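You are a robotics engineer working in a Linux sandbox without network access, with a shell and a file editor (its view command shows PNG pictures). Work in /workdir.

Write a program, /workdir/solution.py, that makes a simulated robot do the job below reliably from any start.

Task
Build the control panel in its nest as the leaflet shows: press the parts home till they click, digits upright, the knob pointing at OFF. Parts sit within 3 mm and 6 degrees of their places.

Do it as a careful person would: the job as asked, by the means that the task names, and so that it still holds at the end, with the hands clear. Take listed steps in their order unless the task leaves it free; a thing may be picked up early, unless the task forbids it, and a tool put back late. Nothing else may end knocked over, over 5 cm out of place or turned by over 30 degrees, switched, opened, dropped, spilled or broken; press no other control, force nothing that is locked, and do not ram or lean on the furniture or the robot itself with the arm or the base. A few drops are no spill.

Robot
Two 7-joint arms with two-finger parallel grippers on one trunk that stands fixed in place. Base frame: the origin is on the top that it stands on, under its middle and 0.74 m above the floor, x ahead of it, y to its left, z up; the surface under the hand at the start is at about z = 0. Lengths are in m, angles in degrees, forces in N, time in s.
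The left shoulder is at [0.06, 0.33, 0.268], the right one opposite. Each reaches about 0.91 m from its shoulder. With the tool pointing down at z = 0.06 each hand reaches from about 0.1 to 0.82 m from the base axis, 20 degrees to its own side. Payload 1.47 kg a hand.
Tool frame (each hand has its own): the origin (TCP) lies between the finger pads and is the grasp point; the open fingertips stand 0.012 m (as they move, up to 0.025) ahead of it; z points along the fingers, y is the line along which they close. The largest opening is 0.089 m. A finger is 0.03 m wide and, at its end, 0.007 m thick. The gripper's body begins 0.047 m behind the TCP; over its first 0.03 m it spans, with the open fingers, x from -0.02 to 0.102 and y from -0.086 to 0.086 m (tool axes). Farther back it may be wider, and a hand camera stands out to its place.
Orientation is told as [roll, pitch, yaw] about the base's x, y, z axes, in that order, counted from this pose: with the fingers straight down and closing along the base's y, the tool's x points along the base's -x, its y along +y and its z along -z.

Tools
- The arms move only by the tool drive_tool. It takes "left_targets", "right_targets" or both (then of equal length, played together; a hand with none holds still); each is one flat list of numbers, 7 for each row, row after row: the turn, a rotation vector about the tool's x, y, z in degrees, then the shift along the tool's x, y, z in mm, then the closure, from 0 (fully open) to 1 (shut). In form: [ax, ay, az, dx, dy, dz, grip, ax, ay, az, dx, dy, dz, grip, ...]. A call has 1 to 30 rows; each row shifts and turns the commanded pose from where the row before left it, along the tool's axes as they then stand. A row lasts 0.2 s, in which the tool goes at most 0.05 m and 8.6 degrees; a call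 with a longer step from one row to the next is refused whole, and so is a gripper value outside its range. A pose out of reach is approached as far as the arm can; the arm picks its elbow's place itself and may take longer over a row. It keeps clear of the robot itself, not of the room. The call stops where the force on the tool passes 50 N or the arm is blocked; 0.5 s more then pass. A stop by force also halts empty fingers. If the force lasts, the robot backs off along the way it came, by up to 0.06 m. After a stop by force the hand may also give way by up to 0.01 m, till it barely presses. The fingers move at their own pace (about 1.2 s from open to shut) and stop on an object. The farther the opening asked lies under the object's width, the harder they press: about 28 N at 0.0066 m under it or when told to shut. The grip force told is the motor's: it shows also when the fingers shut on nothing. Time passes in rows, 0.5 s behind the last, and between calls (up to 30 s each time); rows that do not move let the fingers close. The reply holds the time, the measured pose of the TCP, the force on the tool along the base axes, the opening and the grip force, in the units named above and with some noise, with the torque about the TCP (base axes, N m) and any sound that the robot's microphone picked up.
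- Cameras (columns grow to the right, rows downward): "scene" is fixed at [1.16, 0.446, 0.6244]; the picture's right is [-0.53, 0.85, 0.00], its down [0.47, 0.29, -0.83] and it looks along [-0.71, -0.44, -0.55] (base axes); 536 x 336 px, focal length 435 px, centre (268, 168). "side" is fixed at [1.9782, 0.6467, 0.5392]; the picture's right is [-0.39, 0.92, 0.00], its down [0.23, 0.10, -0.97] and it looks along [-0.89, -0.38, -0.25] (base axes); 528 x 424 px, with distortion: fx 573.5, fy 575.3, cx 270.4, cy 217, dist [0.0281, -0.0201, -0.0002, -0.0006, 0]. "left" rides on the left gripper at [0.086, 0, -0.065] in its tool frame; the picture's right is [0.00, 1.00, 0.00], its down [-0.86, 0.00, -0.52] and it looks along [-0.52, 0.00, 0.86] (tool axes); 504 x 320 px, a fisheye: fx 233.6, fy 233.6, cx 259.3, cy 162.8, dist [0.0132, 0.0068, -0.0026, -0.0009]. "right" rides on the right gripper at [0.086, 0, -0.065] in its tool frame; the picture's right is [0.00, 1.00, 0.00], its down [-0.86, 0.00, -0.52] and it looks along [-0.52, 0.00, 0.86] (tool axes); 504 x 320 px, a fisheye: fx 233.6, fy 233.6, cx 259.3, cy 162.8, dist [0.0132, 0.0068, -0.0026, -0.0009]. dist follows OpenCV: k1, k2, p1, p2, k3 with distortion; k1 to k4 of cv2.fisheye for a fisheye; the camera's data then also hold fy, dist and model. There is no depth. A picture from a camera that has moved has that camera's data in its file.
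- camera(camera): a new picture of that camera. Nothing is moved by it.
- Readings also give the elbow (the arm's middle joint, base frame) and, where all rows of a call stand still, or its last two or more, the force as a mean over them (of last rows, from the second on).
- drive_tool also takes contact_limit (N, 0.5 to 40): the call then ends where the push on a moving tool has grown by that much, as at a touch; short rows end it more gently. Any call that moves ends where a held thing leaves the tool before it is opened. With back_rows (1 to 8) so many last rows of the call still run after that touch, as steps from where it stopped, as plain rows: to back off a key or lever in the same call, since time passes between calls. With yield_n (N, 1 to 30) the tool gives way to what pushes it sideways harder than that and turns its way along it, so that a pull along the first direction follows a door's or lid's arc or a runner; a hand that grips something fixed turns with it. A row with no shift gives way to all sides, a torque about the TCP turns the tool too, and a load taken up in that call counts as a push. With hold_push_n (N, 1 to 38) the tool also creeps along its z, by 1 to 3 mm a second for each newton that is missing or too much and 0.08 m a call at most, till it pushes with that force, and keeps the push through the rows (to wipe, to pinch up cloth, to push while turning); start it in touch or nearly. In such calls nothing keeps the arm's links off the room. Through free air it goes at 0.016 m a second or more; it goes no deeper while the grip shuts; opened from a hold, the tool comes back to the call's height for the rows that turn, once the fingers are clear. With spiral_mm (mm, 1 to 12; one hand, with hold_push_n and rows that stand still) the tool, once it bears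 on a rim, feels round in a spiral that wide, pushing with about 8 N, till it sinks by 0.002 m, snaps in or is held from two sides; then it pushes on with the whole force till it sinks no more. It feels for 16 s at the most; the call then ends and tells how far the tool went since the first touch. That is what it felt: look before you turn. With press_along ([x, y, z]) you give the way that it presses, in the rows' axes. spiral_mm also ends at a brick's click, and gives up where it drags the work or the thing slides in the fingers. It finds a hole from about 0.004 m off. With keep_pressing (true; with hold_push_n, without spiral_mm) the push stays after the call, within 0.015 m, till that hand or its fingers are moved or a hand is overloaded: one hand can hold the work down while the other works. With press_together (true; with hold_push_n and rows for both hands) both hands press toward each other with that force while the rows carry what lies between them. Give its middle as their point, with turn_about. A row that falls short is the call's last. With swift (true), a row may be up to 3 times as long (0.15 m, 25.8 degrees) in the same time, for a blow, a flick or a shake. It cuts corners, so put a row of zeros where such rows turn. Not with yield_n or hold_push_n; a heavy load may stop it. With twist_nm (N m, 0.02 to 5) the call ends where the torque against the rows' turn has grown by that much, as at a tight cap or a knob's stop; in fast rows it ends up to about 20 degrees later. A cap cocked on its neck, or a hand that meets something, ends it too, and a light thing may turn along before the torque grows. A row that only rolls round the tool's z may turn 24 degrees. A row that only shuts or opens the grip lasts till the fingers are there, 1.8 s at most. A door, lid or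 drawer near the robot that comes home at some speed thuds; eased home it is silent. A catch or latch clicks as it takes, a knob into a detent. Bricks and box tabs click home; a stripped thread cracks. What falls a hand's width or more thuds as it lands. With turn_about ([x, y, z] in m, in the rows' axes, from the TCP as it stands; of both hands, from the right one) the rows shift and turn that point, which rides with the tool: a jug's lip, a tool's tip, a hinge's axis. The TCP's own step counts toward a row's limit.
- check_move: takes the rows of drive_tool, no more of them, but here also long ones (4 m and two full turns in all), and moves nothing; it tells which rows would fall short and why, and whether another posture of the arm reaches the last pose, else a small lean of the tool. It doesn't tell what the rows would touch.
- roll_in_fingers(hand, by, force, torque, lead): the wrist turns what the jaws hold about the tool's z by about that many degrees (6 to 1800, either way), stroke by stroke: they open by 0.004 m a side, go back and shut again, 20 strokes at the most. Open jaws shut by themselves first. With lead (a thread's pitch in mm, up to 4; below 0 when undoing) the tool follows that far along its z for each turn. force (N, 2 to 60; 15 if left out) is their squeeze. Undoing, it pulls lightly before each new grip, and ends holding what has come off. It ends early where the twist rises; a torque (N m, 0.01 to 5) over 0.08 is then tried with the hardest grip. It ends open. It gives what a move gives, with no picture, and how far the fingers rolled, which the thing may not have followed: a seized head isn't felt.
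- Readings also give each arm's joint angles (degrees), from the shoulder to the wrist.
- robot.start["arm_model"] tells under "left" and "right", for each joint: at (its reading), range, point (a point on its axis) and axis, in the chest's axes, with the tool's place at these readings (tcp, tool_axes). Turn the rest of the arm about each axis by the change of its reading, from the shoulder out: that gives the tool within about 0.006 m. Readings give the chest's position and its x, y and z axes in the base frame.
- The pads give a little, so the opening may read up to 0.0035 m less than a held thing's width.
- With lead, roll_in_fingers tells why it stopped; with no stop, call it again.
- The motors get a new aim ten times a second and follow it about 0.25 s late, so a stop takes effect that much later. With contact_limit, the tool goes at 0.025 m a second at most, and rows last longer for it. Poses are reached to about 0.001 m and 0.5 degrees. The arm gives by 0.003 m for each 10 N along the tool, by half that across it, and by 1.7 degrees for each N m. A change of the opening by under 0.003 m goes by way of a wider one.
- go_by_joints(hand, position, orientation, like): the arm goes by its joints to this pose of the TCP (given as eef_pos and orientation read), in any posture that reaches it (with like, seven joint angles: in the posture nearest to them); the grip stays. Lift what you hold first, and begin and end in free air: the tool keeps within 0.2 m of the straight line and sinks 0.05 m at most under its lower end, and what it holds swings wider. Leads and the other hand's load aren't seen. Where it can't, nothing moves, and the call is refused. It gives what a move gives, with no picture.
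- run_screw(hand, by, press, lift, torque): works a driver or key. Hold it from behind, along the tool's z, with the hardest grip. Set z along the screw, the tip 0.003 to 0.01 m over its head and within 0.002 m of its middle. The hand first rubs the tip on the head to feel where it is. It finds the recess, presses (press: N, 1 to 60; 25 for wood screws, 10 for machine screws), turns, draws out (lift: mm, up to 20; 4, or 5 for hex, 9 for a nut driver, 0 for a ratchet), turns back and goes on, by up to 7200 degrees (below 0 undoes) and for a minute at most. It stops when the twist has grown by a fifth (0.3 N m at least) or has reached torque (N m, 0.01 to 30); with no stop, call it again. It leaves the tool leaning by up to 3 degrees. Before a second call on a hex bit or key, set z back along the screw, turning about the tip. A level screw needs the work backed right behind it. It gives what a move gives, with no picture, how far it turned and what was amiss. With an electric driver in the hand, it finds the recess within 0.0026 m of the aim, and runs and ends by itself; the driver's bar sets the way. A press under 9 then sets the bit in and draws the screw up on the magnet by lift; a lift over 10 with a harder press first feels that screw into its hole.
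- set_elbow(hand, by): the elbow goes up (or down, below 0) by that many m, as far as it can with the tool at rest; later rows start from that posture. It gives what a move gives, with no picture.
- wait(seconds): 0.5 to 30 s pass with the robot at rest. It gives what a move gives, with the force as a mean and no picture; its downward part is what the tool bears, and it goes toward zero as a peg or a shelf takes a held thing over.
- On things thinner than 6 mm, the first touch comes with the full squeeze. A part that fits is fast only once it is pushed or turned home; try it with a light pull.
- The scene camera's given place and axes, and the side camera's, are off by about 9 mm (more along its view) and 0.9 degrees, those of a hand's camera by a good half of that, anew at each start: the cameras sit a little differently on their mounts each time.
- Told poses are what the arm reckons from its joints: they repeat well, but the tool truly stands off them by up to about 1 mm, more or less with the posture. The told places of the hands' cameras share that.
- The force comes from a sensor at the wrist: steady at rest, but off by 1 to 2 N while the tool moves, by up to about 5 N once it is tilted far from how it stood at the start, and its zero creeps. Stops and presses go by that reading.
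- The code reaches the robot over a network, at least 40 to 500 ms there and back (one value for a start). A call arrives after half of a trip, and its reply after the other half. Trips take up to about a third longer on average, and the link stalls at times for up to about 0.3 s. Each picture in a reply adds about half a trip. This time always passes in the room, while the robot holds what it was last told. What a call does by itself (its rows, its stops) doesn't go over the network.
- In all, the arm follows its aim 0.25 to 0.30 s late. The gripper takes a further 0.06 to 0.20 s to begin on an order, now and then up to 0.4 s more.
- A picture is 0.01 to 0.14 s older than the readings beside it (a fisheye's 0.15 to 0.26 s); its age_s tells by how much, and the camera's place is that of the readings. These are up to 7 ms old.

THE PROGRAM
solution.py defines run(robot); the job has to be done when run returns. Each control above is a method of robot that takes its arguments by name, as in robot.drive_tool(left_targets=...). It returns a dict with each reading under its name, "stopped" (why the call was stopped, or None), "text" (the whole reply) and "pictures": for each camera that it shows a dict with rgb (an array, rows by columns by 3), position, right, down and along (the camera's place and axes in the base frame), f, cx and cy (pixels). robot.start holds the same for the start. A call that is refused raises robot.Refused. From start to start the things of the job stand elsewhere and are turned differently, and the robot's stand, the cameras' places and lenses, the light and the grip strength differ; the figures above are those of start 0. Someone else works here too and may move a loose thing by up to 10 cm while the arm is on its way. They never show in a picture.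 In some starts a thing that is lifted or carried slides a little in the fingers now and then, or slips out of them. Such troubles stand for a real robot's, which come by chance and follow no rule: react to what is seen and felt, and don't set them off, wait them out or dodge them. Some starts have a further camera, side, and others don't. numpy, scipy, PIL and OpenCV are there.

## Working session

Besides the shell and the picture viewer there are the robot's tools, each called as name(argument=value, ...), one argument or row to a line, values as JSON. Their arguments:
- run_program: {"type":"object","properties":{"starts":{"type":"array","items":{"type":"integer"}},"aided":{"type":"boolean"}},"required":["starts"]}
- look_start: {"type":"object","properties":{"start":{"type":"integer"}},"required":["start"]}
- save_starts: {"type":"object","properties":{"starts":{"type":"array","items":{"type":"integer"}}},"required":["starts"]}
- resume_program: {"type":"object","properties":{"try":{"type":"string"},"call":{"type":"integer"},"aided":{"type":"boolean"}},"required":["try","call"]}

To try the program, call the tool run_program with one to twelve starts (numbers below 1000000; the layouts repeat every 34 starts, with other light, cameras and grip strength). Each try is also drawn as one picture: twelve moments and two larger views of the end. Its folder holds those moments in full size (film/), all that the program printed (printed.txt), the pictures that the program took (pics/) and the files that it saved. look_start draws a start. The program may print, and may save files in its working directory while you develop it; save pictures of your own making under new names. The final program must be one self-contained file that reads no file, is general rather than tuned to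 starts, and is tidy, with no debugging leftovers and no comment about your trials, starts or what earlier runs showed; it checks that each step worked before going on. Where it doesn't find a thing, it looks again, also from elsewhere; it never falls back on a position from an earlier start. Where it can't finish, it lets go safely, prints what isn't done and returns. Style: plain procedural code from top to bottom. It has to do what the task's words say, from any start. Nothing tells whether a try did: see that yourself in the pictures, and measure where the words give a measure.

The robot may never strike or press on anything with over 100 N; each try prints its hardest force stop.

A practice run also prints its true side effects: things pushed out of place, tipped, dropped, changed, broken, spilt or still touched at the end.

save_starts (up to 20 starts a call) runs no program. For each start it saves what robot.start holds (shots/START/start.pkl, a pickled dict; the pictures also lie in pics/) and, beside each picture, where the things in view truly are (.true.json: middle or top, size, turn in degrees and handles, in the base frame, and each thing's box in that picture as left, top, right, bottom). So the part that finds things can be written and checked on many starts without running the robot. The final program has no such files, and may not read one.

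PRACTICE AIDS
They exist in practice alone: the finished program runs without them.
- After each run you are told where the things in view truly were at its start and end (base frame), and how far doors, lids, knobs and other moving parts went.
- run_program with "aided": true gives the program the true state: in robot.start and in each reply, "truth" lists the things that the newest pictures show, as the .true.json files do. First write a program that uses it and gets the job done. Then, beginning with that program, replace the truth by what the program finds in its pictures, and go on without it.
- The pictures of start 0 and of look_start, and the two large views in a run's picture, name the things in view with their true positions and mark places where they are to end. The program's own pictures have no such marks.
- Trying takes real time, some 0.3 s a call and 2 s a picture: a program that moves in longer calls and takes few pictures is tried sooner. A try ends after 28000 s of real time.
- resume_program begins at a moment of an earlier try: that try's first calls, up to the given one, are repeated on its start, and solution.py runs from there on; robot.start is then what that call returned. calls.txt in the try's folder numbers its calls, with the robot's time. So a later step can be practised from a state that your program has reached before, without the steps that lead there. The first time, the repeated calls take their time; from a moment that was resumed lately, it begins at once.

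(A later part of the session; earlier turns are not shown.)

run_program(
  starts=[10,21,26],
  aided=true,
)

```text
start 10: the program ran to its end; ended at 99 s after 57 calls; force stops 0; side effects: none; picture: runs/007_start10/film.png
truly, at the start (base frame, m): panel housing middle [0.443, 0.199, 0.015], turned 1.0 degrees; circuit board middle [0.511, -0.144, 0.033], turned 108.0 degrees; light ring middle [0.701, -0.014, 0.013], turned 105.0 degrees; relay middle [0.68, -0.273, 0.009], turned 33.0 degrees; relay middle [0.836, 0.037, 0.009], turned -94.0 degrees; display module middle [0.703, -0.096, 0.01], turned 27.0 degrees; buzzer middle [0.637, -0.224, 0.009], turned 162.0 degrees; fascia middle [0.254, -0.18, 0.016], turned -158.0 degrees; red power button middle [0.237, -0.072, 0.009], turned -45.0 degrees; grey option button middle [0.161, -0.059, 0.009], turned 23.0 degrees; grey option button middle [0.199, 0.215, 0.009], turned -81.0 degrees; grey option button middle [0.256, -0.036, 0.009], turned -140.0 degrees; grey option button middle [0.436, 0.021, 0.009], turned 28.0 degrees; grey option button middle [0.25, 0.08, 0.009], turned -161.0 degrees; green start button middle [0.184, 0.26, 0.009], turned 115.0 degrees; display window middle [0.477, -0.213, 0.006], turned 62.0 degrees
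truly, at the end (base frame, m): panel housing middle [0.443, 0.199, 0.015], turned 1.0 degrees; circuit board middle [0.511, -0.144, 0.033], turned 108.0 degrees; light ring middle [0.701, -0.014, 0.013], turned 105.0 degrees; relay middle [0.68, -0.273, 0.009], turned 33.0 degrees; relay middle [0.836, 0.037, 0.009], turned -94.0 degrees; display module middle [0.703, -0.096, 0.01], turned 27.0 degrees; buzzer middle [0.637, -0.224, 0.009], turned 162.0 degrees; fascia middle [0.254, -0.18, 0.016], turned -158.0 degrees; red power button middle [0.237, -0.072, 0.009], turned -45.0 degrees; grey option button middle [0.161, -0.059, 0.009], turned 23.0 degrees; grey option button middle [0.199, 0.215, 0.009], turned -81.0 degrees; grey option button middle [0.256, -0.036, 0.009], turned -140.0 degrees; grey option button middle [0.436, 0.021, 0.009], turned 28.0 degrees; grey option button middle [0.25, 0.08, 0.009], turned -161.0 degrees; green start button middle [0.184, 0.26, 0.009], turned 115.0 degrees; display window middle [0.477, -0.213, 0.006], turned 62.0 degrees
goj 4.0 [ 40.   3.  -4. 119. -10.  54.  61.] [-9.8  0.2  9.9 -0.3 -0.5  0.3  0.3] [ 0.1 -0.3  0. ] [ 0.1  0.1 -0.1] None []
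goj 4.0 [ 40.   3.  -4. 119. -10.  54.  61.] [-12.9   0.1  13.2   0.   -1.   -0.    0.9] [-0.2  0.7 -0.5] [-0.1 -0.2 -0. ] None []

start 21: the program ran to its end; ended at 80 s after 57 calls; force stops 0; side effects: none; picture: runs/007_start21/film.png
truly, at the start (base frame, m): panel housing middle [0.419, 0.127, 0.015], turned 180.0 degrees; circuit board middle [0.672, -0.102, 0.029], turned -74.0 degrees; light ring middle [0.573, 0.235, 0.013], turned 171.0 degrees; relay middle [0.548, 0.3, 0.009], turned 17.0 degrees; relay middle [0.614, 0.084, 0.009], turned 170.0 degrees; display module middle [0.445, -0.168, 0.01], turned -120.0 degrees; buzzer middle [0.772, 0.136, 0.009], turned 13.0 degrees; fascia middle [0.233, -0.165, 0.012], turned -51.0 degrees; red power button middle [0.192, 0.0, 0.009], turned -115.0 degrees; grey option button middle [0.458, 0.069, 0.009], turned -178.0 degrees; grey option button middle [0.205, 0.211, 0.009], turned 12.0 degrees; grey option button middle [0.131, 0.152, 0.009], turned -138.0 degrees; grey option button middle [0.369, 0.206, 0.009], turned -145.0 degrees; grey option button middle [0.244, 0.078, 0.009], turned -177.0 degrees; green start button middle [-0.015, 0.09, 0.009], turned 112.0 degrees; display window middle [0.09, -0.015, 0.006], turned -89.0 degrees
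truly, at the end (base frame, m): panel housing middle [0.419, 0.127, 0.015], turned 180.0 degrees; circuit board middle [0.672, -0.102, 0.029], turned -74.0 degrees; light ring middle [0.573, 0.235, 0.013], turned 171.0 degrees; relay middle [0.548, 0.3, 0.009], turned 17.0 degrees; relay middle [0.614, 0.084, 0.009], turned 170.0 degrees; display module middle [0.445, -0.168, 0.01], turned -120.0 degrees; buzzer middle [0.772, 0.136, 0.009], turned 13.0 degrees; fascia middle [0.233, -0.165, 0.012], turned -51.0 degrees; red power button middle [0.192, 0.0, 0.009], turned -115.0 degrees; grey option button middle [0.458, 0.069, 0.009], turned -178.0 degrees; grey option button middle [0.205, 0.211, 0.009], turned 12.0 degrees; grey option button middle [0.131, 0.152, 0.009], turned -138.0 degrees; grey option button middle [0.369, 0.206, 0.009], turned -145.0 degrees; grey option button middle [0.244, 0.078, 0.009], turned -177.0 degrees; green start button middle [-0.015, 0.09, 0.009], turned 112.0 degrees; display window middle [0.09, -0.015, 0.006], turned -89.0 degrees
goj 3.2 [ 40.   3.  -4. 119. -10.  54.  61.] [-13.9   0.1  14.1  -0.1  -0.8   0.3   0.4] [-0.4  0.2 -0.3] [ 0.2  0.2 -0.2] None []
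goj 2.3 [ 48.  12. -13. 104.  -5.  71. 137.] [-3.  -0.2  3.4  0.1 -0.8  0.   0.8] [-0.4  0.2 -0.3] [ 0.1 -0.1  0.3] None []
goj 3.5 [   2.    7.   23.  111.    5.   70. -137.] [ 4.1 -0.2 -4.3  0.   0.6 -0.1 -0.6] [ 0.3 -0.1  0.5] [ 0.1 -0.1  0.1] None []
goj 3.3 [ 40.   3.  -4. 119. -10.  54.  61.] [-13.1   0.1  13.3  -0.1  -0.9   0.1   0.8] [ 0.3  0.1 -0.4] [-0.1  0.  -0.1] None []
goj 2.3 [ 48.  12. -13. 104.  -5.  71. 137.] [-4.2 -0.3  4.5  0.1 -0.9 -0.2  0.6] [ 0.4 -0.2 -0.2] [ 0.1 -0.  -0. ] None []
goj 2.9 [ 55. -49.   4. 160.  -7.  65.  70.] [-8.9  4.4  7.1 -3.4  5.5  0.6 11.1] [7.  5.7 1.9] [  0.5   0.8 -16.9] stopped (right hand): the arm was blocked (forearm on something outside); the commanded pose is now the measured one ['the right forearm leant on something, up to 37 N', 'hardest press of base, trunk or arm so far: 37 N', 'stops so far: 1', 'stopped (right hand): the arm was blocked (forearm on something outside); the commanded pose is now the measured one']

start 26: the program ran to its end; ended at 64 s after 45 calls; force stops 0; side effects: none; picture: runs/007_start26/film.png
truly, at the start (base frame, m): panel housing middle [0.139, 0.071, 0.015], turned 98.0 degrees; circuit board middle [0.379, 0.338, 0.023], turned 95.0 degrees; light ring middle [0.149, 0.387, 0.013], turned -9.0 degrees; relay middle [0.231, 0.362, 0.009], turned -156.0 degrees; relay middle [0.235, 0.278, 0.009], turned 119.0 degrees; display module middle [0.013, 0.156, 0.01], turned -66.0 degrees; buzzer middle [0.166, 0.25, 0.009], turned 37.0 degrees; fascia middle [0.388, -0.088, 0.01], turned 22.0 degrees; red power button middle [0.2, -0.168, 0.007], turned 24.0 degrees; grey option button middle [0.125, -0.186, 0.009], turned -90.0 degrees; grey option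 button middle [0.217, -0.39, 0.009], turned 176.0 degrees; grey option button middle [0.13, -0.141, 0.009], turned -118.0 degrees; grey option button middle [0.457, -0.215, 0.009], turned 146.0 degrees; grey option button middle [0.048, 0.063, 0.009], turned -144.0 degrees; green start button middle [0.092, -0.258, 0.009], turned -153.0 degrees; display window middle [0.064, -0.162, 0.006], turned -154.0 degrees
truly, at the end (base frame, m): panel housing middle [0.139, 0.071, 0.015], turned 98.0 degrees; circuit board middle [0.379, 0.338, 0.023], turned 95.0 degrees; light ring middle [0.149, 0.387, 0.013], turned -9.0 degrees; relay middle [0.231, 0.362, 0.009], turned -156.0 degrees; relay middle [0.235, 0.278, 0.009], turned 119.0 degrees; display module middle [0.013, 0.156, 0.01], turned -66.0 degrees; buzzer middle [0.166, 0.25, 0.009], turned 37.0 degrees; fascia middle [0.388, -0.088, 0.01], turned 22.0 degrees; red power button middle [0.2, -0.168, 0.007], turned 24.0 degrees; grey option button middle [0.125, -0.186, 0.009], turned -90.0 degrees; grey option button middle [0.217, -0.39, 0.009], turned 176.0 degrees; grey option button middle [0.13, -0.141, 0.009], turned -118.0 degrees; grey option button middle [0.457, -0.215, 0.009], turned 146.0 degrees; grey option button middle [0.048, 0.063, 0.009], turned -144.0 degrees; green start button middle [0.092, -0.258, 0.009], turned -153.0 degrees; display window middle [0.064, -0.162, 0.006], turned -154.0 degrees
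goj 3.6 [ 40.   3.  -4. 119. -10.  54.  61.] [-12.2   0.1  12.4  -0.2  -0.7   0.2   0.5] [ 0.3 -0.5  0.1] [-0.   0.1  0. ] None []
goj 2.6 [ 48.  12. -13. 104.  -5.  71. 137.] [-3.8 -0.3  4.2  0.1 -1.  -0.1  0.6] [0.3 0.2 0.2] [ 0.  -0.1 -0.1] None []
goj 3.6 [   2.    7.   23.  111.    5.   70. -137.] [ 4.2  0.1 -4.3 -0.3  0.6  0.2 -0.6] [ 0.1  0.6 -0.5] [-0.   0.2  0.2] None []
goj 3.6 [ 40.   3.  -4. 119. -10.  54.  61.] [-11.3   0.1  11.4  -0.2  -0.5   0.3   0.4] [-0.3  0.2  0.3] [ 0.1  0.2 -0.1] None []
goj 2.6 [ 48.  12. -13. 104.  -5.  71. 137.] [-3.1 -0.2  3.4  0.1 -0.6  0.   0.5] [-0.5  0.2  0.1] [ 0.1  0.1 -0. ] None []
```

```bash
cd /workdir && ls && wc -l src/* tmp/*.py
```

```text
pics
runs
shots
solution.py
src
start0
tmp
   18 src/00_head.py
  123 src/10_geometry.py
   73 src/30_arms.py
   36 src/explore_base.py
   32 src/xbase.py
   21 tmp/arm.py
   34 tmp/cal1.py
   32 tmp/cam.py
   14 tmp/far.py
   21 tmp/kin.py
  130 tmp/meas.py
   11 tmp/mont.py
   24 tmp/ortho.py
    7 tmp/show.py
   19 tmp/t.py
   16 tmp/truth.py
  611 total
```

```bash
cd /workdir && cat src/00_head.py src/10_geometry.py src/30_arms.py src/xbase.py
```

```text
"""Builds the control panel in its nest, step by step as the leaflet shows.

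Lengths are in mm and angles in degrees. A pose is a 4 x 4 matrix in the base frame.
"""
from itertools import combinations, product
from types import SimpleNamespace

import cv2
import numpy as np
from numpy.linalg import inv, norm
from scipy import ndimage
from scipy.optimize import least_squares
from scipy.spatial.transform import Rotation

# The robot, its newest readings and all that is known of the bench.
job = SimpleNamespace()


# ------------------------------------------------------------------ geometry

def turn(axes, degrees):
    """A pose that is a pure turn about the named axes."""
    return pose_of(rotation=Rotation.from_euler(axes, degrees, degrees=True).as_matrix())


def shift(x=0.0, y=0.0, z=0.0):
    return pose_of((x, y, z))


def pose_of(position=(0.0, 0.0, 0.0), rotation=np.eye(3)):
    pose = np.eye(4)
    pose[:3, :3], pose[:3, 3] = rotation[:3, :3], position
    return pose


def carry(pose, points):
    """Points of a pose's own frame, in the frame that the pose is given in."""
    return np.asarray(points) @ pose[:3, :3].T + pose[:3, 3]


def local(pose, points):
    return (np.asarray(points) - pose[:3, 3]) @ pose[:3, :3]


def nudged(pose, step):
    """The pose shifted by step[:3] and turned on the spot by the rotation vector step[3:]."""
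    return pose_of(pose[:3, 3] + step[:3], Rotation.from_rotvec(step[3:]).as_matrix() @ pose[:3, :3])


def difference(a, b):
    """The step that takes pose a to pose b."""
    return np.r_[b[:3, 3] - a[:3, 3], Rotation.from_matrix(b[:3, :3] @ a[:3, :3].T).as_rotvec()]


def yaw_of(pose):
    return np.degrees(np.arctan2(pose[1, 0], pose[0, 0]))


def tilt_of(pose):
    return np.degrees(np.arccos(np.clip(pose[2, 2], -1, 1)))


def wrapped(degrees, period=360.0):
    return (degrees + period / 2) % period - period / 2


def unit(vectors):
    return vectors / (norm(vectors, axis=-1, keepdims=True) + 1e-12)


def box(x, y, length, width, bottom, top):
    """A solid is (is it round, centre, half sizes), upright in its thing's frame."""
    return False, np.array([x, y, (bottom + top) / 2]), np.array([length, width, top - bottom]) / 2


def drum(x, y, diameter, bottom, top):
    return (True,) + box(x, y, diameter, diameter, bottom, top)[1:]


def gap_to(solids, points):
    """Signed distance from each point to the nearest of the solids."""
    gap = np.full(points.shape[:-1], np.inf)
    for is_round, centre, half in solids:
        off = np.abs(points - centre)
        over = off - half
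        if is_round:
            over = np.stack([np.hypot(off[..., 0], off[..., 1]) - half[0], over[..., 2]], -1)
        gap = np.minimum(gap, norm(np.maximum(over, 0), axis=-1) + np.minimum(over.max(-1), 0))
    return gap


def hidden_by(solids, eye, points, grow):
    """Which of the points lie behind the solids, grown by so much, as seen from the eye."""
    hidden = np.zeros(len(points), bool)
    ray = points - eye + 1e-7
    for is_round, centre, half in solids:
        start, half = eye - centre, half + grow
        a, b = (-half - start) / ray, (half - start) / ray
        enter, leave = np.minimum(a, b).max(1), np.maximum(a, b).min(1)
        if is_round:
            square, along = (ray[:, :2] ** 2).sum(1), ray[:, :2] @ start[:2]
            root = np.sqrt(np.maximum(along ** 2 - square * (start[:2] @ start[:2] - half[0] ** 2), 0))
            enter = np.maximum(enter, (-along - root) / square)
            leave = np.minimum(leave, (-along + root) / square)
        hidden |= np.maximum(enter, 0) < np.minimum(leave, 1)
    return hidden


def edges_of(solids, spacing):
    """Points along the solids' edges, and the edges' directions there. A flat solid is one outline."""
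    points, directions = [], []
    for is_round, centre, half in solids:
        levels = (-half[2], half[2]) if half[2] else (0.0,)
        if is_round:
            angle = np.linspace(0, 2 * np.pi, max(12, int(2 * np.pi * half[0] / spacing)), endpoint=False)
            for z in levels:
                points.append(centre + np.c_[half[0] * np.cos(angle), half[0] * np.sin(angle), 0 * angle + z])
                directions.append(np.c_[-np.sin(angle), np.cos(angle), 0 * angle])
            continue
        for axis in range(3 if half[2] > 2 else 2):
            count = max(3, int(2 * half[axis] / spacing))
            spans = [(-half[0], half[0]), (-half[1], half[1]), levels]
            spans[axis] = np.linspace(-half[axis], half[axis], count + 2)[1:-1]
            points.append(centre + np.array(list(product(*spans))))
            directions.append(np.tile(np.eye(3)[axis], (len(points[-1]), 1)))
    return np.vstack(points), np.vstack(directions)


def flanks_of(solids, eye):
    """Points on the two lines where each round solid's wall turns away from the eye."""
    points = [np.zeros((0, 3))]
    for is_round, centre, half in solids:
        away = eye[:2] - centre[:2]
        if is_round and half[2] > 2 and norm(away) > 2 * half[0]:
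            heights = np.linspace(-half[2], half[2], int(1.3 * half[2]) + 2)[1:-1]
            for side in (-1, 1):
                angle = np.arctan2(away[1], away[0]) + side * np.arccos(half[0] / norm(away))
                points.append([centre + (half[0] * np.cos(angle), half[0] * np.sin(angle), z) for z in heights])
    return np.vstack(points)


# ------------------------------------------------------------------ the arms

SIDE = {"left": 1, "right": -1}
OTHER = {"left": "right", "right": "left"}
SHOULDER = {hand: np.array([60.0, 330.0 * side, 267.9]) for hand, side in SIDE.items()}
SIGNS = {hand: np.array([-side, 1] * 3 + [-side]) for hand, side in SIDE.items()}
LINKS = np.array([(0, 0, 0), (0, 0, 0), (0, 0, 293), (52.5, 0, 0), (-77.5, 0, 342.5), (0, 0, 0), (-76, 0, 97)])
FLANGE = shift(z=149.8) @ turn("z", 180)
JOINT_RANGE = np.array([(-175, -116, -175, -3, -175, -95, -175), (175, 118, 175, 181, 175, 178, 175)])
DOWN = turn("y", 180)
WIDEST = 88.8
CAMERA = shift(86.3, 0, -65) @ turn("zy", (90, -31.15))


def link_poses(hand, joints):
    """For each row of joint angles the poses of the seven links and, last, of the tool."""
    angles = np.radians(np.atleast_2d(joints) * SIGNS[hand])
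    pose, poses = pose_of(SHOULDER[hand]), []
    for index, link in enumerate(LINKS):
        a, b = (2, 0) if index % 2 else (0, 1)
        step = np.tile(pose_of(link), (len(angles), 1, 1))
        step[:, a, a] = step[:, b, b] = np.cos(angles[:, index])
        step[:, b, a] = np.sin(angles[:, index])
        step[:, a, b] = -step[:, b, a]
        pose = pose @ step
        poses.append(pose)
    return np.stack(poses + [pose @ FLANGE], 1)


def in_range(joints, margin):
    return np.all((joints > JOINT_RANGE[0] + margin) & (joints < JOINT_RANGE[1] - margin), -1)


def awkwardness(joints):
    """Least with the elbow straight above the line from shoulder to wrist and no joint near its end."""
    return ((joints[..., 2] / 60) ** 2 + (joints[..., 4] / 90) ** 2 + np.maximum(joints[..., 3] - 160, 0) / 8
            + np.maximum(np.abs(joints[..., 6]) - 150, 0) / 10 + np.maximum(45 - joints[..., 3], 0) / 15)


def postures(hand, tool):
    """Joint angles that put the tool at this pose, the easiest first. The wrist's place round the tool is free."""
    swing = np.radians([0] + [side * angle for angle in (5, 12, 20, 30, 45, 60, 80, 100) for side in (1, -1)])[:, None]
    z7 = tool[:3, 2]
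    behind = tool[:3, 3] - (FLANGE[2, 3] + LINKS[6, 2]) * z7 - SHOULDER[hand]
    inward = unit(np.cross((-behind[1], behind[0], 0), z7))
    x6 = np.cos(swing) * inward + np.sin(swing) * np.cross(z7, inward)
    y6 = np.cross(z7, x6)
    wrist = behind - LINKS[6, 0] * x6
    upper, fore = LINKS[2, 2] + 1j * LINKS[3, 0], LINKS[4, 2] + 1j * LINKS[4, 0]
    bend = ((wrist ** 2).sum(1) - abs(upper) ** 2 - abs(fore) ** 2) / (2 * abs(upper * fore))
    q4 = np.arccos(np.clip(bend, -1, 1)) + np.angle(upper / fore)
    lean = np.angle(fore + upper * np.exp(-1j * q4))[:, None]
    line = unit(wrist)
    along = (y6 * line).sum(1, keepdims=True)
    across = unit(y6 - along * line)
    share = -along / np.tan(lean) / np.sqrt(1 - along ** 2 + 1e-12)
    aside = share * across + np.sqrt(np.maximum(1 - share ** 2, 0)) * np.cross(line, across)
    z4, x4 = np.cos(lean) * line + np.sin(lean) * aside, np.sin(lean) * line - np.cos(lean) * aside
    y4 = np.cross(z4, x4)
    z3 = np.cos(q4)[:, None] * z4 - np.sin(q4)[:, None] * x4
    x3 = np.cross(y4, z3)
    q3 = np.arctan(-y4[:, 2] / (x3[:, 2] + 1e-9))
    y2 = np.sin(q3)[:, None] * x3 + np.cos(q3)[:, None] * y4
    q1 = np.arctan2(-y2[:, 0], y2[:, 1])
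    q2 = np.arctan2(z3[:, 0] * np.cos(q1) + z3[:, 1] * np.sin(q1), z3[:, 2])
    q5 = np.arctan2(-(y6 * x4).sum(1), (y6 * y4).sum(1))
    q6 = np.arctan2(np.cross(y6, z4) @ z7, z4 @ z7)
    q7 = np.arctan2(-y6 @ tool[:3, 0], -x6 @ tool[:3, 0])
    joints = np.degrees(np.c_[q1, q2, q3, q4, q5, q6, q7]) * SIGNS[hand]
    joints = joints[(np.abs(bend) < 0.998) & (np.abs(share[:, 0]) < 1) & in_range(joints, 4)]
    return joints[np.argsort(awkwardness(joints))]


import pickle,time
PICS=[]
def note(r):
    job.read.update(r); return r
def tool_pose(h): return pose_of(1000*np.array(job.read[h+'_eef_pos']),turn('xyz',job.read[h+'_orientation'])@DOWN)
def joints_of(h): return np.array(job.read[h+'_joint angles'])
def goj(h,T):
    Q=postures(h,T)
    if not len(Q): print('no posture',T[:3,3]); return False
    q=Q[0]; t=job.read['time']
    try: r=note(job.robot.go_by_joints(hand=h,position=list(T[:3,3]/1000),orientation=list(Rotation.from_matrix((T@DOWN)[:3,:3]).as_euler('xyz',degrees=True)),like=list(q)))
    except job.robot.Refused as e: print('REFUSED',e); return False
    job.cmd[h]=T
    d=difference(T,tool_pose(h))
    if VERB or r['stopped'] or abs(joints_of(h)-q).max()>3: print('goj',round(job.read['time']-t,1),q.round(),(joints_of(h)-q).round(1),d[:3].round(1),np.degrees(d[3:]).round(1),r['stopped'],extra(r))
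    return True
def extra(r): return [l for l in r['text'].split('\n') if not l.startswith(('left_','right_','time','chest','right joints','left joints'))]
def rows(h,rs,**kw):
    return note(job.robot.drive_tool(**{h+'_targets':[float(x) for r in rs for x in r]},**kw))
def snap(c,tag=''):
    r=note(job.robot.camera(camera=c)); p=dict(r['pictures'][c]); p['tag']=tag; p['cam']=c
    p['S']={k:v for k,v in job.read.items() if k!='pictures'}
    PICS.append(p); return p
def aim(pt,dist,yaw,pitch=0):
    R=turn('z',yaw)@turn('y',pitch)@DOWN
    return pose_of(np.array(pt)-carry(R@CAMERA,(0,0,dist)),R)
def at(x,y,z,yaw,pitch=0): return shift(x,y,z)@turn('z',yaw)@turn('y',pitch)@DOWN
def see(h,T,tag=''):
    if goj(h,T): note(job.robot.wait(seconds=0.5)); return snap(h,tag)
def dump(): pickle.dump(PICS,open('pics.pkl','wb'))
VERB=True
np.set_printoptions(suppress=True,linewidth=200)
```

```bash
cd /workdir && cat tmp/meas.py tmp/cam.py tmp/cal1.py tmp/truth.py tmp/show.py tmp/arm.py; tail -30 solution.py
```

```text
import sys; sys.path.insert(0,'tmp')
import pickle, numpy as np, cv2
from itertools import product
from numpy.linalg import norm, inv
from scipy.spatial.transform import Rotation
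from scipy.optimize import least_squares
from show import mont
import cam
exec(open('src/10_geometry.py').read())
def mkview(p,c):
    o,R=cam.campose(p,c); return dict(p=p,pose=pose_of(o*1000,R),img=p['rgb'].astype('f4'),hand=p['cam'])
def project(v,P): return cam.lens(v['p'],local(v['pose'],P))
def sample(img,uv):
    sh=uv.shape[:-1]; m=uv.reshape(sh[0],-1,2).astype('f4')
    return cv2.remap(img,m,None,cv2.INTER_CUBIC).reshape(*sh,-1)
def pts(model,v,T,ref=None):
    solids,lines=model
    eye=local(T,v['pose'][:3,3])
    if ref is None:
        P,D=edges_of(lines,2.0); F=flanks_of(lines,eye)
        return np.vstack([P,F]),np.vstack([D,np.tile([0,0,1.],(len(F),1))])
def offsets(model,T,v,reach):
    solids,lines=model; eye=local(T,v['pose'][:3,3]); out=[]
    Ps=[];Ds=[];I=[]
    for i,l in enumerate(lines):
        P,D=edges_of([l],2.0); F=flanks_of([l],eye)
        Ps+= [P,F]; Ds+=[D,np.tile([0,0,1.],(len(F),1))]; I+=[i]*(len(P)+len(F))
    P=np.vstack(Ps);D=np.vstack(Ds);I=np.array(I)
    W=carry(T,P);uv=project(v,W)
    ok=~hidden_by(solids,eye,P,-0.15)&(uv[:,1]>5)&(uv[:,1]<197)&(norm(uv-[259,163],axis=1)<225)&(norm(P-eye,axis=1)<300)
    if ok.sum()<5: return None
    P,D,W,uv,I=P[ok],D[ok],W[ok],uv[ok],I[ok]
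    J=np.stack([(project(v,W+e*0.1)-uv)*10 for e in np.eye(3)],-1)
    t=unit(np.einsum('nij,nj->ni',J,D@T[:3,:3].T)); n=t[:,::-1]*[1,-1]
    g=np.einsum('ni,nij->nj',n,J)
    s=np.arange(-reach-1,reach+1.01,0.5)
    prof=sum(sample(v['img'],uv[:,None]+n[:,None]*s[:,None]+k*t[:,None]) for k in(-1,0,1))/3
    gr=norm(prof[:,2:]-prof[:,:-2],axis=-1); s=s[1:-1]
    pk=(gr[:,1:-1]>=gr[:,2:])&(gr[:,1:-1]>gr[:,:-2])&(gr[:,1:-1]>5)
    sc=pk*np.sqrt(gr[:,1:-1])*np.exp(-0.5*(s[1:-1]/(0.6*reach))**2)
    k=sc.argmax(1)+1;r=np.arange(len(k))
    a,b,c=gr[r,k-1],gr[r,k],gr[r,k+1]
    off=s[k]+0.25*(a-c)/np.minimum(a-2*b+c,-1e-6)
    w=np.minimum(b/30,1)*(sc.max(1)>0)
    return P,W,g,np.where(w>0,off,0),w,I,uv,n
def fit(things,views,calib=False,reaches=(4,3,2,2,1.5,1.5,1.5),perview=False):
    for it,reach in enumerate(reaches):
        cols=[];n=0
        for t in things: cols.append(n); n+=6+len(t['par'])
        N=n+15+3*len(views); H=np.zeros((N,N));b=np.zeros(N);allr=[]
        for t,c0 in zip(things,cols):
            m=t['f'](**t['par']); T=t['T']
            dm=[t['f'](**{**t['par'],k:t['par'][k]+1})[1] for k in t['par']]
            for vi,v in enumerate(views):
                if 'only' in t and v['i'] not in t['only']: continue
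                o=offsets(m,T,v,reach)
                if o is None: continue
                P,W,g,off,w,I,uv,nn=o
                A=np.zeros((len(P),N)); A[:,c0:c0+3]=g; A[:,c0+3:c0+6]=np.cross(W-T[:3,3],g)
                cen=np.array([l[1] for l in m[1]])[I]; hf=np.array([l[2] for l in m[1]])[I]
                u=(P-cen)/np.maximum(hf,1e-9)
                for j,d in enumerate(dm):
                    P2=np.array([l[1] for l in d])[I]+u*np.array([l[2] for l in d])[I]
                    A[:,c0+6+j]=np.sum(g*((P2-P)@T[:3,:3].T),1)
                k=n+6*(v['hand']=='left'); R=v['pose'][:3,:3]
                A[:,k:k+3]=-g@R; A[:,k+3:k+6]=-np.cross(W-v['pose'][:3,3],g)@R
                if v['hand']=='left': A[:,n+12:n+15]=-g
                A[:,n+15+3*vi:n+18+3*vi]=-g
                ww=w/(1+(off/(0.25*reach))**2)
                H+=A.T@(A*ww[:,None]); b+=A.T@(ww*off); allr.append(abs(off[w>0.5]))
        pr=np.full(N,1.0)
        for t,c0 in zip(things,cols):
            if t.get('flat'): pr[c0+3:c0+5]=1e12
            if t.get('z'): pr[c0+2]=1e12
            if it<1: pr[c0+6:c0+6+len(t['par'])]=1e3
        if not calib or it<2: pr[n:n+15]=1e14
        pr[n+15:]=30 if perview and it>3 else 1e12
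        x=np.linalg.solve(H+np.diag(pr),b)
        for t,c0 in zip(things,cols):
            t['T']=nudged(t['T'],x[c0:c0+6])
            for j,k in enumerate(t['par']): t['par'][k]+=x[c0+6+j]
        for vi,v in enumerate(views):
            k=n+6*(v['hand']=='left'); v['pose']=v['pose']@nudged(np.eye(4),x[k:k+6])
            if v['hand']=='left': v['pose'][:3,3]+=x[n+12:n+15]
            d=x[n+15+3*vi:n+18+3*vi]; v['pose'][:3,3]+=d; v['d']=v.get('d',0)+d
        print(reach,np.median(np.concatenate(allr)).round(3),x[n:n+3].round(2),np.degrees(x[n+3:n+6]).round(2),x[n+6:n+9].round(2),x[n+12:n+15].round(2))
    for t in things: print(t['f'].__name__,t['T'][:3,3].round(2),round(yaw_of(t['T']),2),round(tilt_of(t['T']),2),{k:round(float(x),2) for k,x in t['par'].items()})
def draw(things,v,sc=3,crop=None):
    im=cv2.resize(v['p']['rgb'],None,fx=sc,fy=sc,interpolation=cv2.INTER_CUBIC)
    for t in things:
        o=offsets(t['f'](**t['par']),t['T'],v,2)
        if o is None: continue
        for u in o[6]: cv2.circle(im,tuple(np.round((u+0.5)*sc-0.5).astype(int)),1,(255,0,255),-1)
    if crop: im=im[crop[1]*sc:crop[3]*sc,crop[0]*sc:crop[2]*sc]
    return im
def nest(L=349,yb=51.5,yf=-61.5,t=12,sx=166,sb=43,sf=-53,sd=10,sh=0.6,xi=145.6,xo=154,xa=115.8,yi=29.6,yo=37.5,h=9.2):
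    plate=box(0,(yb+yf)/2,L,yb-yf,-t,0)
    br=[box(s*(xi+xo)/2,0,xo-xi,2*yi,0,h) for s in(-1,1)]+[box(s*(xa+xo)/2,u*(yi+yo)/2,xo-xa,yo-yi,0,h) for s in(-1,1) for u in (-1,1)]
    sc=[drum(s*sx,y,sd,0,sh) for s in(-1,1) for y in(sb,sf)]
    return [plate]+br+sc,[plate]+br+sc
def fascia():
    b=box(0,0,290,58,-6,0)
    return [b],[b,drum(-72,0,42.6,0,0),box(40,11,44.6,20.6,0,0)]+[drum(x,-16,9.3,0,0) for x in (-120,-24,2,28,54,80,118)]
def ring(D,d,H):
    b=drum(0,0,D,0,H); return [b],[b,drum(0,0,d,H,H)]
def button(D,d,h,H):
    b=[drum(0,0,D,h,H),drum(0,0,d,0,h)]; return b,b
def labelled(L,W,H,l,w):
    b=box(0,0,L,W,0,H); return [b],[b,box(0,0,l,w,H,H)]
def window(L,W,H,h,l,w,a,b):
    s=[box(0,0,L,W,h,H),box(0,0,l,w,0,h)]; return s,s+[box(0,0,a,b,H,H)]
def knob(D,H,y,l,w):
    b=drum(0,0,D,0,H); return [b],[b,box(0,y,w,l,H,H)]
def tray(L,W,H):
    b=box(0,0,L,W,0,H); return [b],[b]
def rack(x,l,W,H,w,h):
    b=[box(-x,0,l,W,0,H),box(x,0,l,W,0,H),box(0,0,2*x-l,w,0,h)]; return b,b
T=lambda x,y,z,a: shift(x,y,z)@turn('z',a)
def plane(v,T,u0,u1,w0,w1,res,step):
    U,W=np.meshgrid(np.arange(u0,u1,res),np.arange(w0,w1,res))
    im=sample(v['img'],project(v,carry(T,np.dstack([U,W,0*U]))))
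    im=(255*(im/255).clip(0,1)**0.55).astype('u1')
    for x in range(u0,u1,step):
        cv2.putText(im,str(x),(int((x-u0)/res)-10,12),0,0.35,(255,0,0))
        for y in range(w0,w1,step):
            cv2.circle(im,(int((x-u0)/res),int((y-w0)/res)),1,(255,0,0),-1); cv2.putText(im,str(y),(0,int((y-w0)/res)+4),0,0.35,(255,0,0))
    return im
def ground(v,u,w,z):
    o,d=cam.rays(v['p'],np.array([u,w],float),np.zeros(6)); d=v['pose'][:3,:3]@cam.axes(v['p']).T@d; o=v['pose'][:3,3]
    return o+d*(z-o[2])/d[2]
import pickle, numpy as np, cv2
from scipy.spatial.transform import Rotation as Rot
from scipy.optimize import least_squares
np.set_printoptions(precision=4,suppress=True,linewidth=160)
def axes(p):
    U,_,V=np.linalg.svd(np.array([p['right'],p['down'],p['along']]).T); return U@V
def campose(p,c):
    R=axes(p); return p['position']+R@c[:3], R@Rot.from_rotvec(c[3:6]).as_matrix()
def lens(p,X,c=None):
    r=np.hypot(X[...,0],X[...,1])+1e-12; th=np.arctan2(r,X[...,2]); k=p['dist']; t2=th*th
    k0=k[0]+(c[9] if c is not None and len(c)>9 else 0)
    d=th*(1+t2*(k0+t2*(k[1]+t2*(k[2]+t2*k[3]))))
    f,cx,cy=p['f'],p['cx'],p['cy']
    if c is not None and len(c)>6: f=f+c[6];cx=cx+c[7];cy=cy+c[8]
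    return np.stack([cx+f*d*X[...,0]/r,cy+f*d*X[...,1]/r],-1)
def project(p,P,c):
    o,R=campose(p,c); return lens(p,(P-o)@R,c)
def rays(p,uv,c):
    f,cx,cy=p['f'],p['cx'],p['cy']
    if len(c)>6: f=f+c[6];cx=cx+c[7];cy=cy+c[8]
    x=(uv[...,0]-cx)/f;y=(uv[...,1]-cy)/f;d=np.hypot(x,y)+1e-12;th=d.copy();k=p['dist']
    k0=k[0]+(c[9] if len(c)>9 else 0)
    for _ in range(6):
        t2=th*th; th=d/(1+t2*(k0+t2*(k[1]+t2*(k[2]+t2*k[3]))))
    o,R=campose(p,c)
    return o,np.stack([np.sin(th)*x/d,np.sin(th)*y/d,np.cos(th)],-1)@R.T
def ortho(p,c,x0,x1,y0,y1,z,res,T=None):
    X,Y=np.meshgrid(np.arange(x0,x1,res),np.arange(y1,y0,-res))
    P=np.dstack([X,Y,0*X+z])
    if T is not None: P=P@T[1].T+T[0]
    uv=project(p,P,c).astype('f4')
    return cv2.remap(p['rgb'],uv[...,0],uv[...,1],cv2.INTER_CUBIC),uv
import sys; sys.path.insert(0,'tmp')
from cam import *
P=pickle.load(open(sys.argv[1]+'/pics.pkl','rb'))
out={}
for h in ('right','left'):
    L=[p for p in P if p['cam']==h and p['tag'] not in ('fing','other')]
    if not L: continue
    sift=cv2.SIFT_create(contrastThreshold=0.02); F=[]
    for p in L:
        g=cv2.cvtColor(p['rgb'],cv2.COLOR_RGB2GRAY)
        m=np.zeros_like(g); cv2.circle(m,(259,163),245,255,-1); m[195:]=0; m[195:300,185:335]=255
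        k,d=cv2.SIFT_create(contrastThreshold=0.02,enable_precise_upscale=True).detectAndCompute(g,m); F.append((np.array([a.pt for a in k]),d))
    pairs=[]
    bf=cv2.BFMatcher()
    def epi(i,j,a,b,c):
        o1,d1=rays(L[i],a,c);o2,d2=rays(L[j],b,c); t=(o2-o1)/np.linalg.norm(o2-o1)
        n1=np.cross(t,d1);n2=np.cross(t,d2)
        return 233*np.sum(n1*d2,1)/np.sqrt(np.sum(n1**2,1)+np.sum(n2**2,1))
    for i in range(len(L)):
        for j in range(i):
            if np.linalg.norm(L[i]['position']-L[j]['position'])<0.05: continue
            m=[a for a,b in bf.knnMatch(F[i][1],F[j][1],k=2) if a.distance<0.7*b.distance]
            if len(m)<5: continue
            a=F[i][0][[x.queryIdx for x in m]];b=F[j][0][[x.trainIdx for x in m]]
            ok=abs(epi(i,j,a,b,np.zeros(6)))<15
            if ok.sum()>4: pairs.append((i,j,a[ok],b[ok]))
    res=lambda c: np.concatenate([epi(*q,c) for q in pairs])
    for n in (6,9,10):
        c=np.zeros(n)
        for s in (3,1,0.3): 
            r=least_squares(res,c,loss='cauchy',f_scale=s,x_scale='jac'); c=r.x
        print(h,len(res(c)),np.median(abs(res(c))),c[:3]*1000,np.degrees(c[3:6]),c[6:], 'sd',np.sqrt(np.diag(np.linalg.inv(r.jac.T@r.jac)))[:3]*0.2*1000)
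        if n==6: out[h]=c
pickle.dump(out,open(sys.argv[1]+'/cal.pkl','wb'))
import json,glob,collections
def things(s):
    out=[]
    for f in glob.glob(f'/workdir/shots/{s}/pics/*.true.json'):
        for t in json.load(open(f))['things']:
            if not any(o['name']==t['name'] and o.get('centre')==t.get('centre') for o in out): out.append(t)
    return out
if __name__=='__main__':
    by=collections.defaultdict(list)
    for s in range(34):
        for t in things(s): by[t['name']].append((s,t))
    for n,l in by.items():
        import numpy as np
        c=np.array([t['centre'] for s,t in l])
        print(n,len(l),set(tuple(t['size']) for s,t in l),'x',c[:,0].min(),c[:,0].max(),'y',c[:,1].min(),c[:,1].max(),'z',sorted(collections.Counter(c[:,2].tolist()).items()))
        print('   tilt',sorted(collections.Counter(t['tilt'] for s,t in l).items()), set(k for s,t in l for k in t))
import pickle, cv2, numpy as np, sys
def mont(ims,cols,out,scale=1.0):
    ims=[cv2.resize(i,None,fx=scale,fy=scale,interpolation=cv2.INTER_CUBIC) for i in ims]
    H=max(i.shape[0] for i in ims);W=max(i.shape[1] for i in ims)
    ims=[np.pad(i,((0,H-i.shape[0]),(0,W-i.shape[1]),(0,0))) for i in ims]
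    while len(ims)%cols: ims.append(ims[0]*0)
    cv2.imwrite(out,np.vstack([np.hstack(ims[i:i+cols]) for i in range(0,len(ims),cols)])[:,:,::-1],[cv2.IMWRITE_JPEG_QUALITY,92])
import numpy as np
from numpy.linalg import norm, inv
from scipy.spatial.transform import Rotation
from itertools import product
exec(open('/workdir/src/10_geometry.py').read())
SIDE={'left':1,'right':-1}
LINKS=np.array([[0,0,0],[0,0,0],[0,0,293],[52.5,0,0],[-77.5,0,342.5],[0,0,0],[-76,0,97.]])
LO=np.array([-175,-116,-175,-3,-175,-95,-175.]);HI=np.array([175,118,175,181,175,178,175.])
def FK(h,q):
    R=np.eye(3);p=np.array([60,330.*SIDE[h],267.9]);P=[];A=[]
    for i in range(7):
        p=p+R@LINKS[i]; ax=np.array([0,1.,0]) if i%2 else np.array([0,0,-SIDE[h]*1.])
        P.append(p);A.append(R@ax); R=R@Rotation.from_rotvec(ax*np.radians(q[i])).as_matrix()
    t=p+R[:,2]*149.8;P=np.array(P);A=np.array(A)
    return pose_of(t,R*[-1,-1,1]),np.vstack([np.cross(A,t-P).T/1000,A.T]),P
def follow(h,q,T1,W=np.ones(7),n=60):
    q=np.array(q,float);T0=FK(h,q)[0];d=difference(T0,T1)
    for i in range(1,n+4):
        T,J,_=FK(h,q);e=difference(T,nudged(T0,d*min(i/n,1)));e[:3]/=1000
        q=np.clip(q+np.degrees(W*(J.T@np.linalg.solve((J*W)@J.T+1e-6*np.eye(6),e))),LO,HI)
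    return q
def extra(r): return [l for l in r['text'].split('\n') if not l.startswith(('left_','right_','time','chest','right joints','left joints'))]
def rows(h,rs,**kw):
    return note(job.robot.drive_tool(**{h+'_targets':[float(x) for r in rs for x in r]},**kw))
def snap(c,tag=''):
    r=note(job.robot.camera(camera=c)); p=dict(r['pictures'][c]); p['tag']=tag; p['cam']=c
    p['S']={k:v for k,v in job.read.items() if k!='pictures'}
    PICS.append(p); return p
def aim(pt,dist,yaw,pitch=0):
    R=turn('z',yaw)@turn('y',pitch)@DOWN
    return pose_of(np.array(pt)-carry(R@CAMERA,(0,0,dist)),R)
def at(x,y,z,yaw,pitch=0): return shift(x,y,z)@turn('z',yaw)@turn('y',pitch)@DOWN
def see(h,T,tag=''):
    if goj(h,T): note(job.robot.wait(seconds=0.5)); return snap(h,tag)
def dump(): pickle.dump(PICS,open('pics.pkl','wb'))
VERB=True
np.set_printoptions(suppress=True,linewidth=200)
VERB=False
def run(robot):
    job.robot=robot; job.read=dict(robot.start); job.cmd={}
    note(robot.drive_tool(left_targets=[0,0,0,0,0,-30,1]*2,right_targets=[0,0,0,0,0,-30,1]*2))
    park=lambda h: goj(h,at(260,330*SIDE[h],450,180))
    park('right')
    B=[t for t in robot.start['truth'] if t['name']=='circuit board'][0]
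    for h in ('left','right'):
        s=SIDE[h]
        L=[(480,120,20),(440,160,105),(480,60,200),(480,60,280),(260,100,270),(220,130,190),(260,100,80)]
        if B['centre'][1]<0.2: L+=[(680,100,60),(680,100,280)]
        for x,y,yaw in L: see(h,at(x,y*s,210,yaw*s,10),'survey')
        if h=='left': park(h)
    dump()
```

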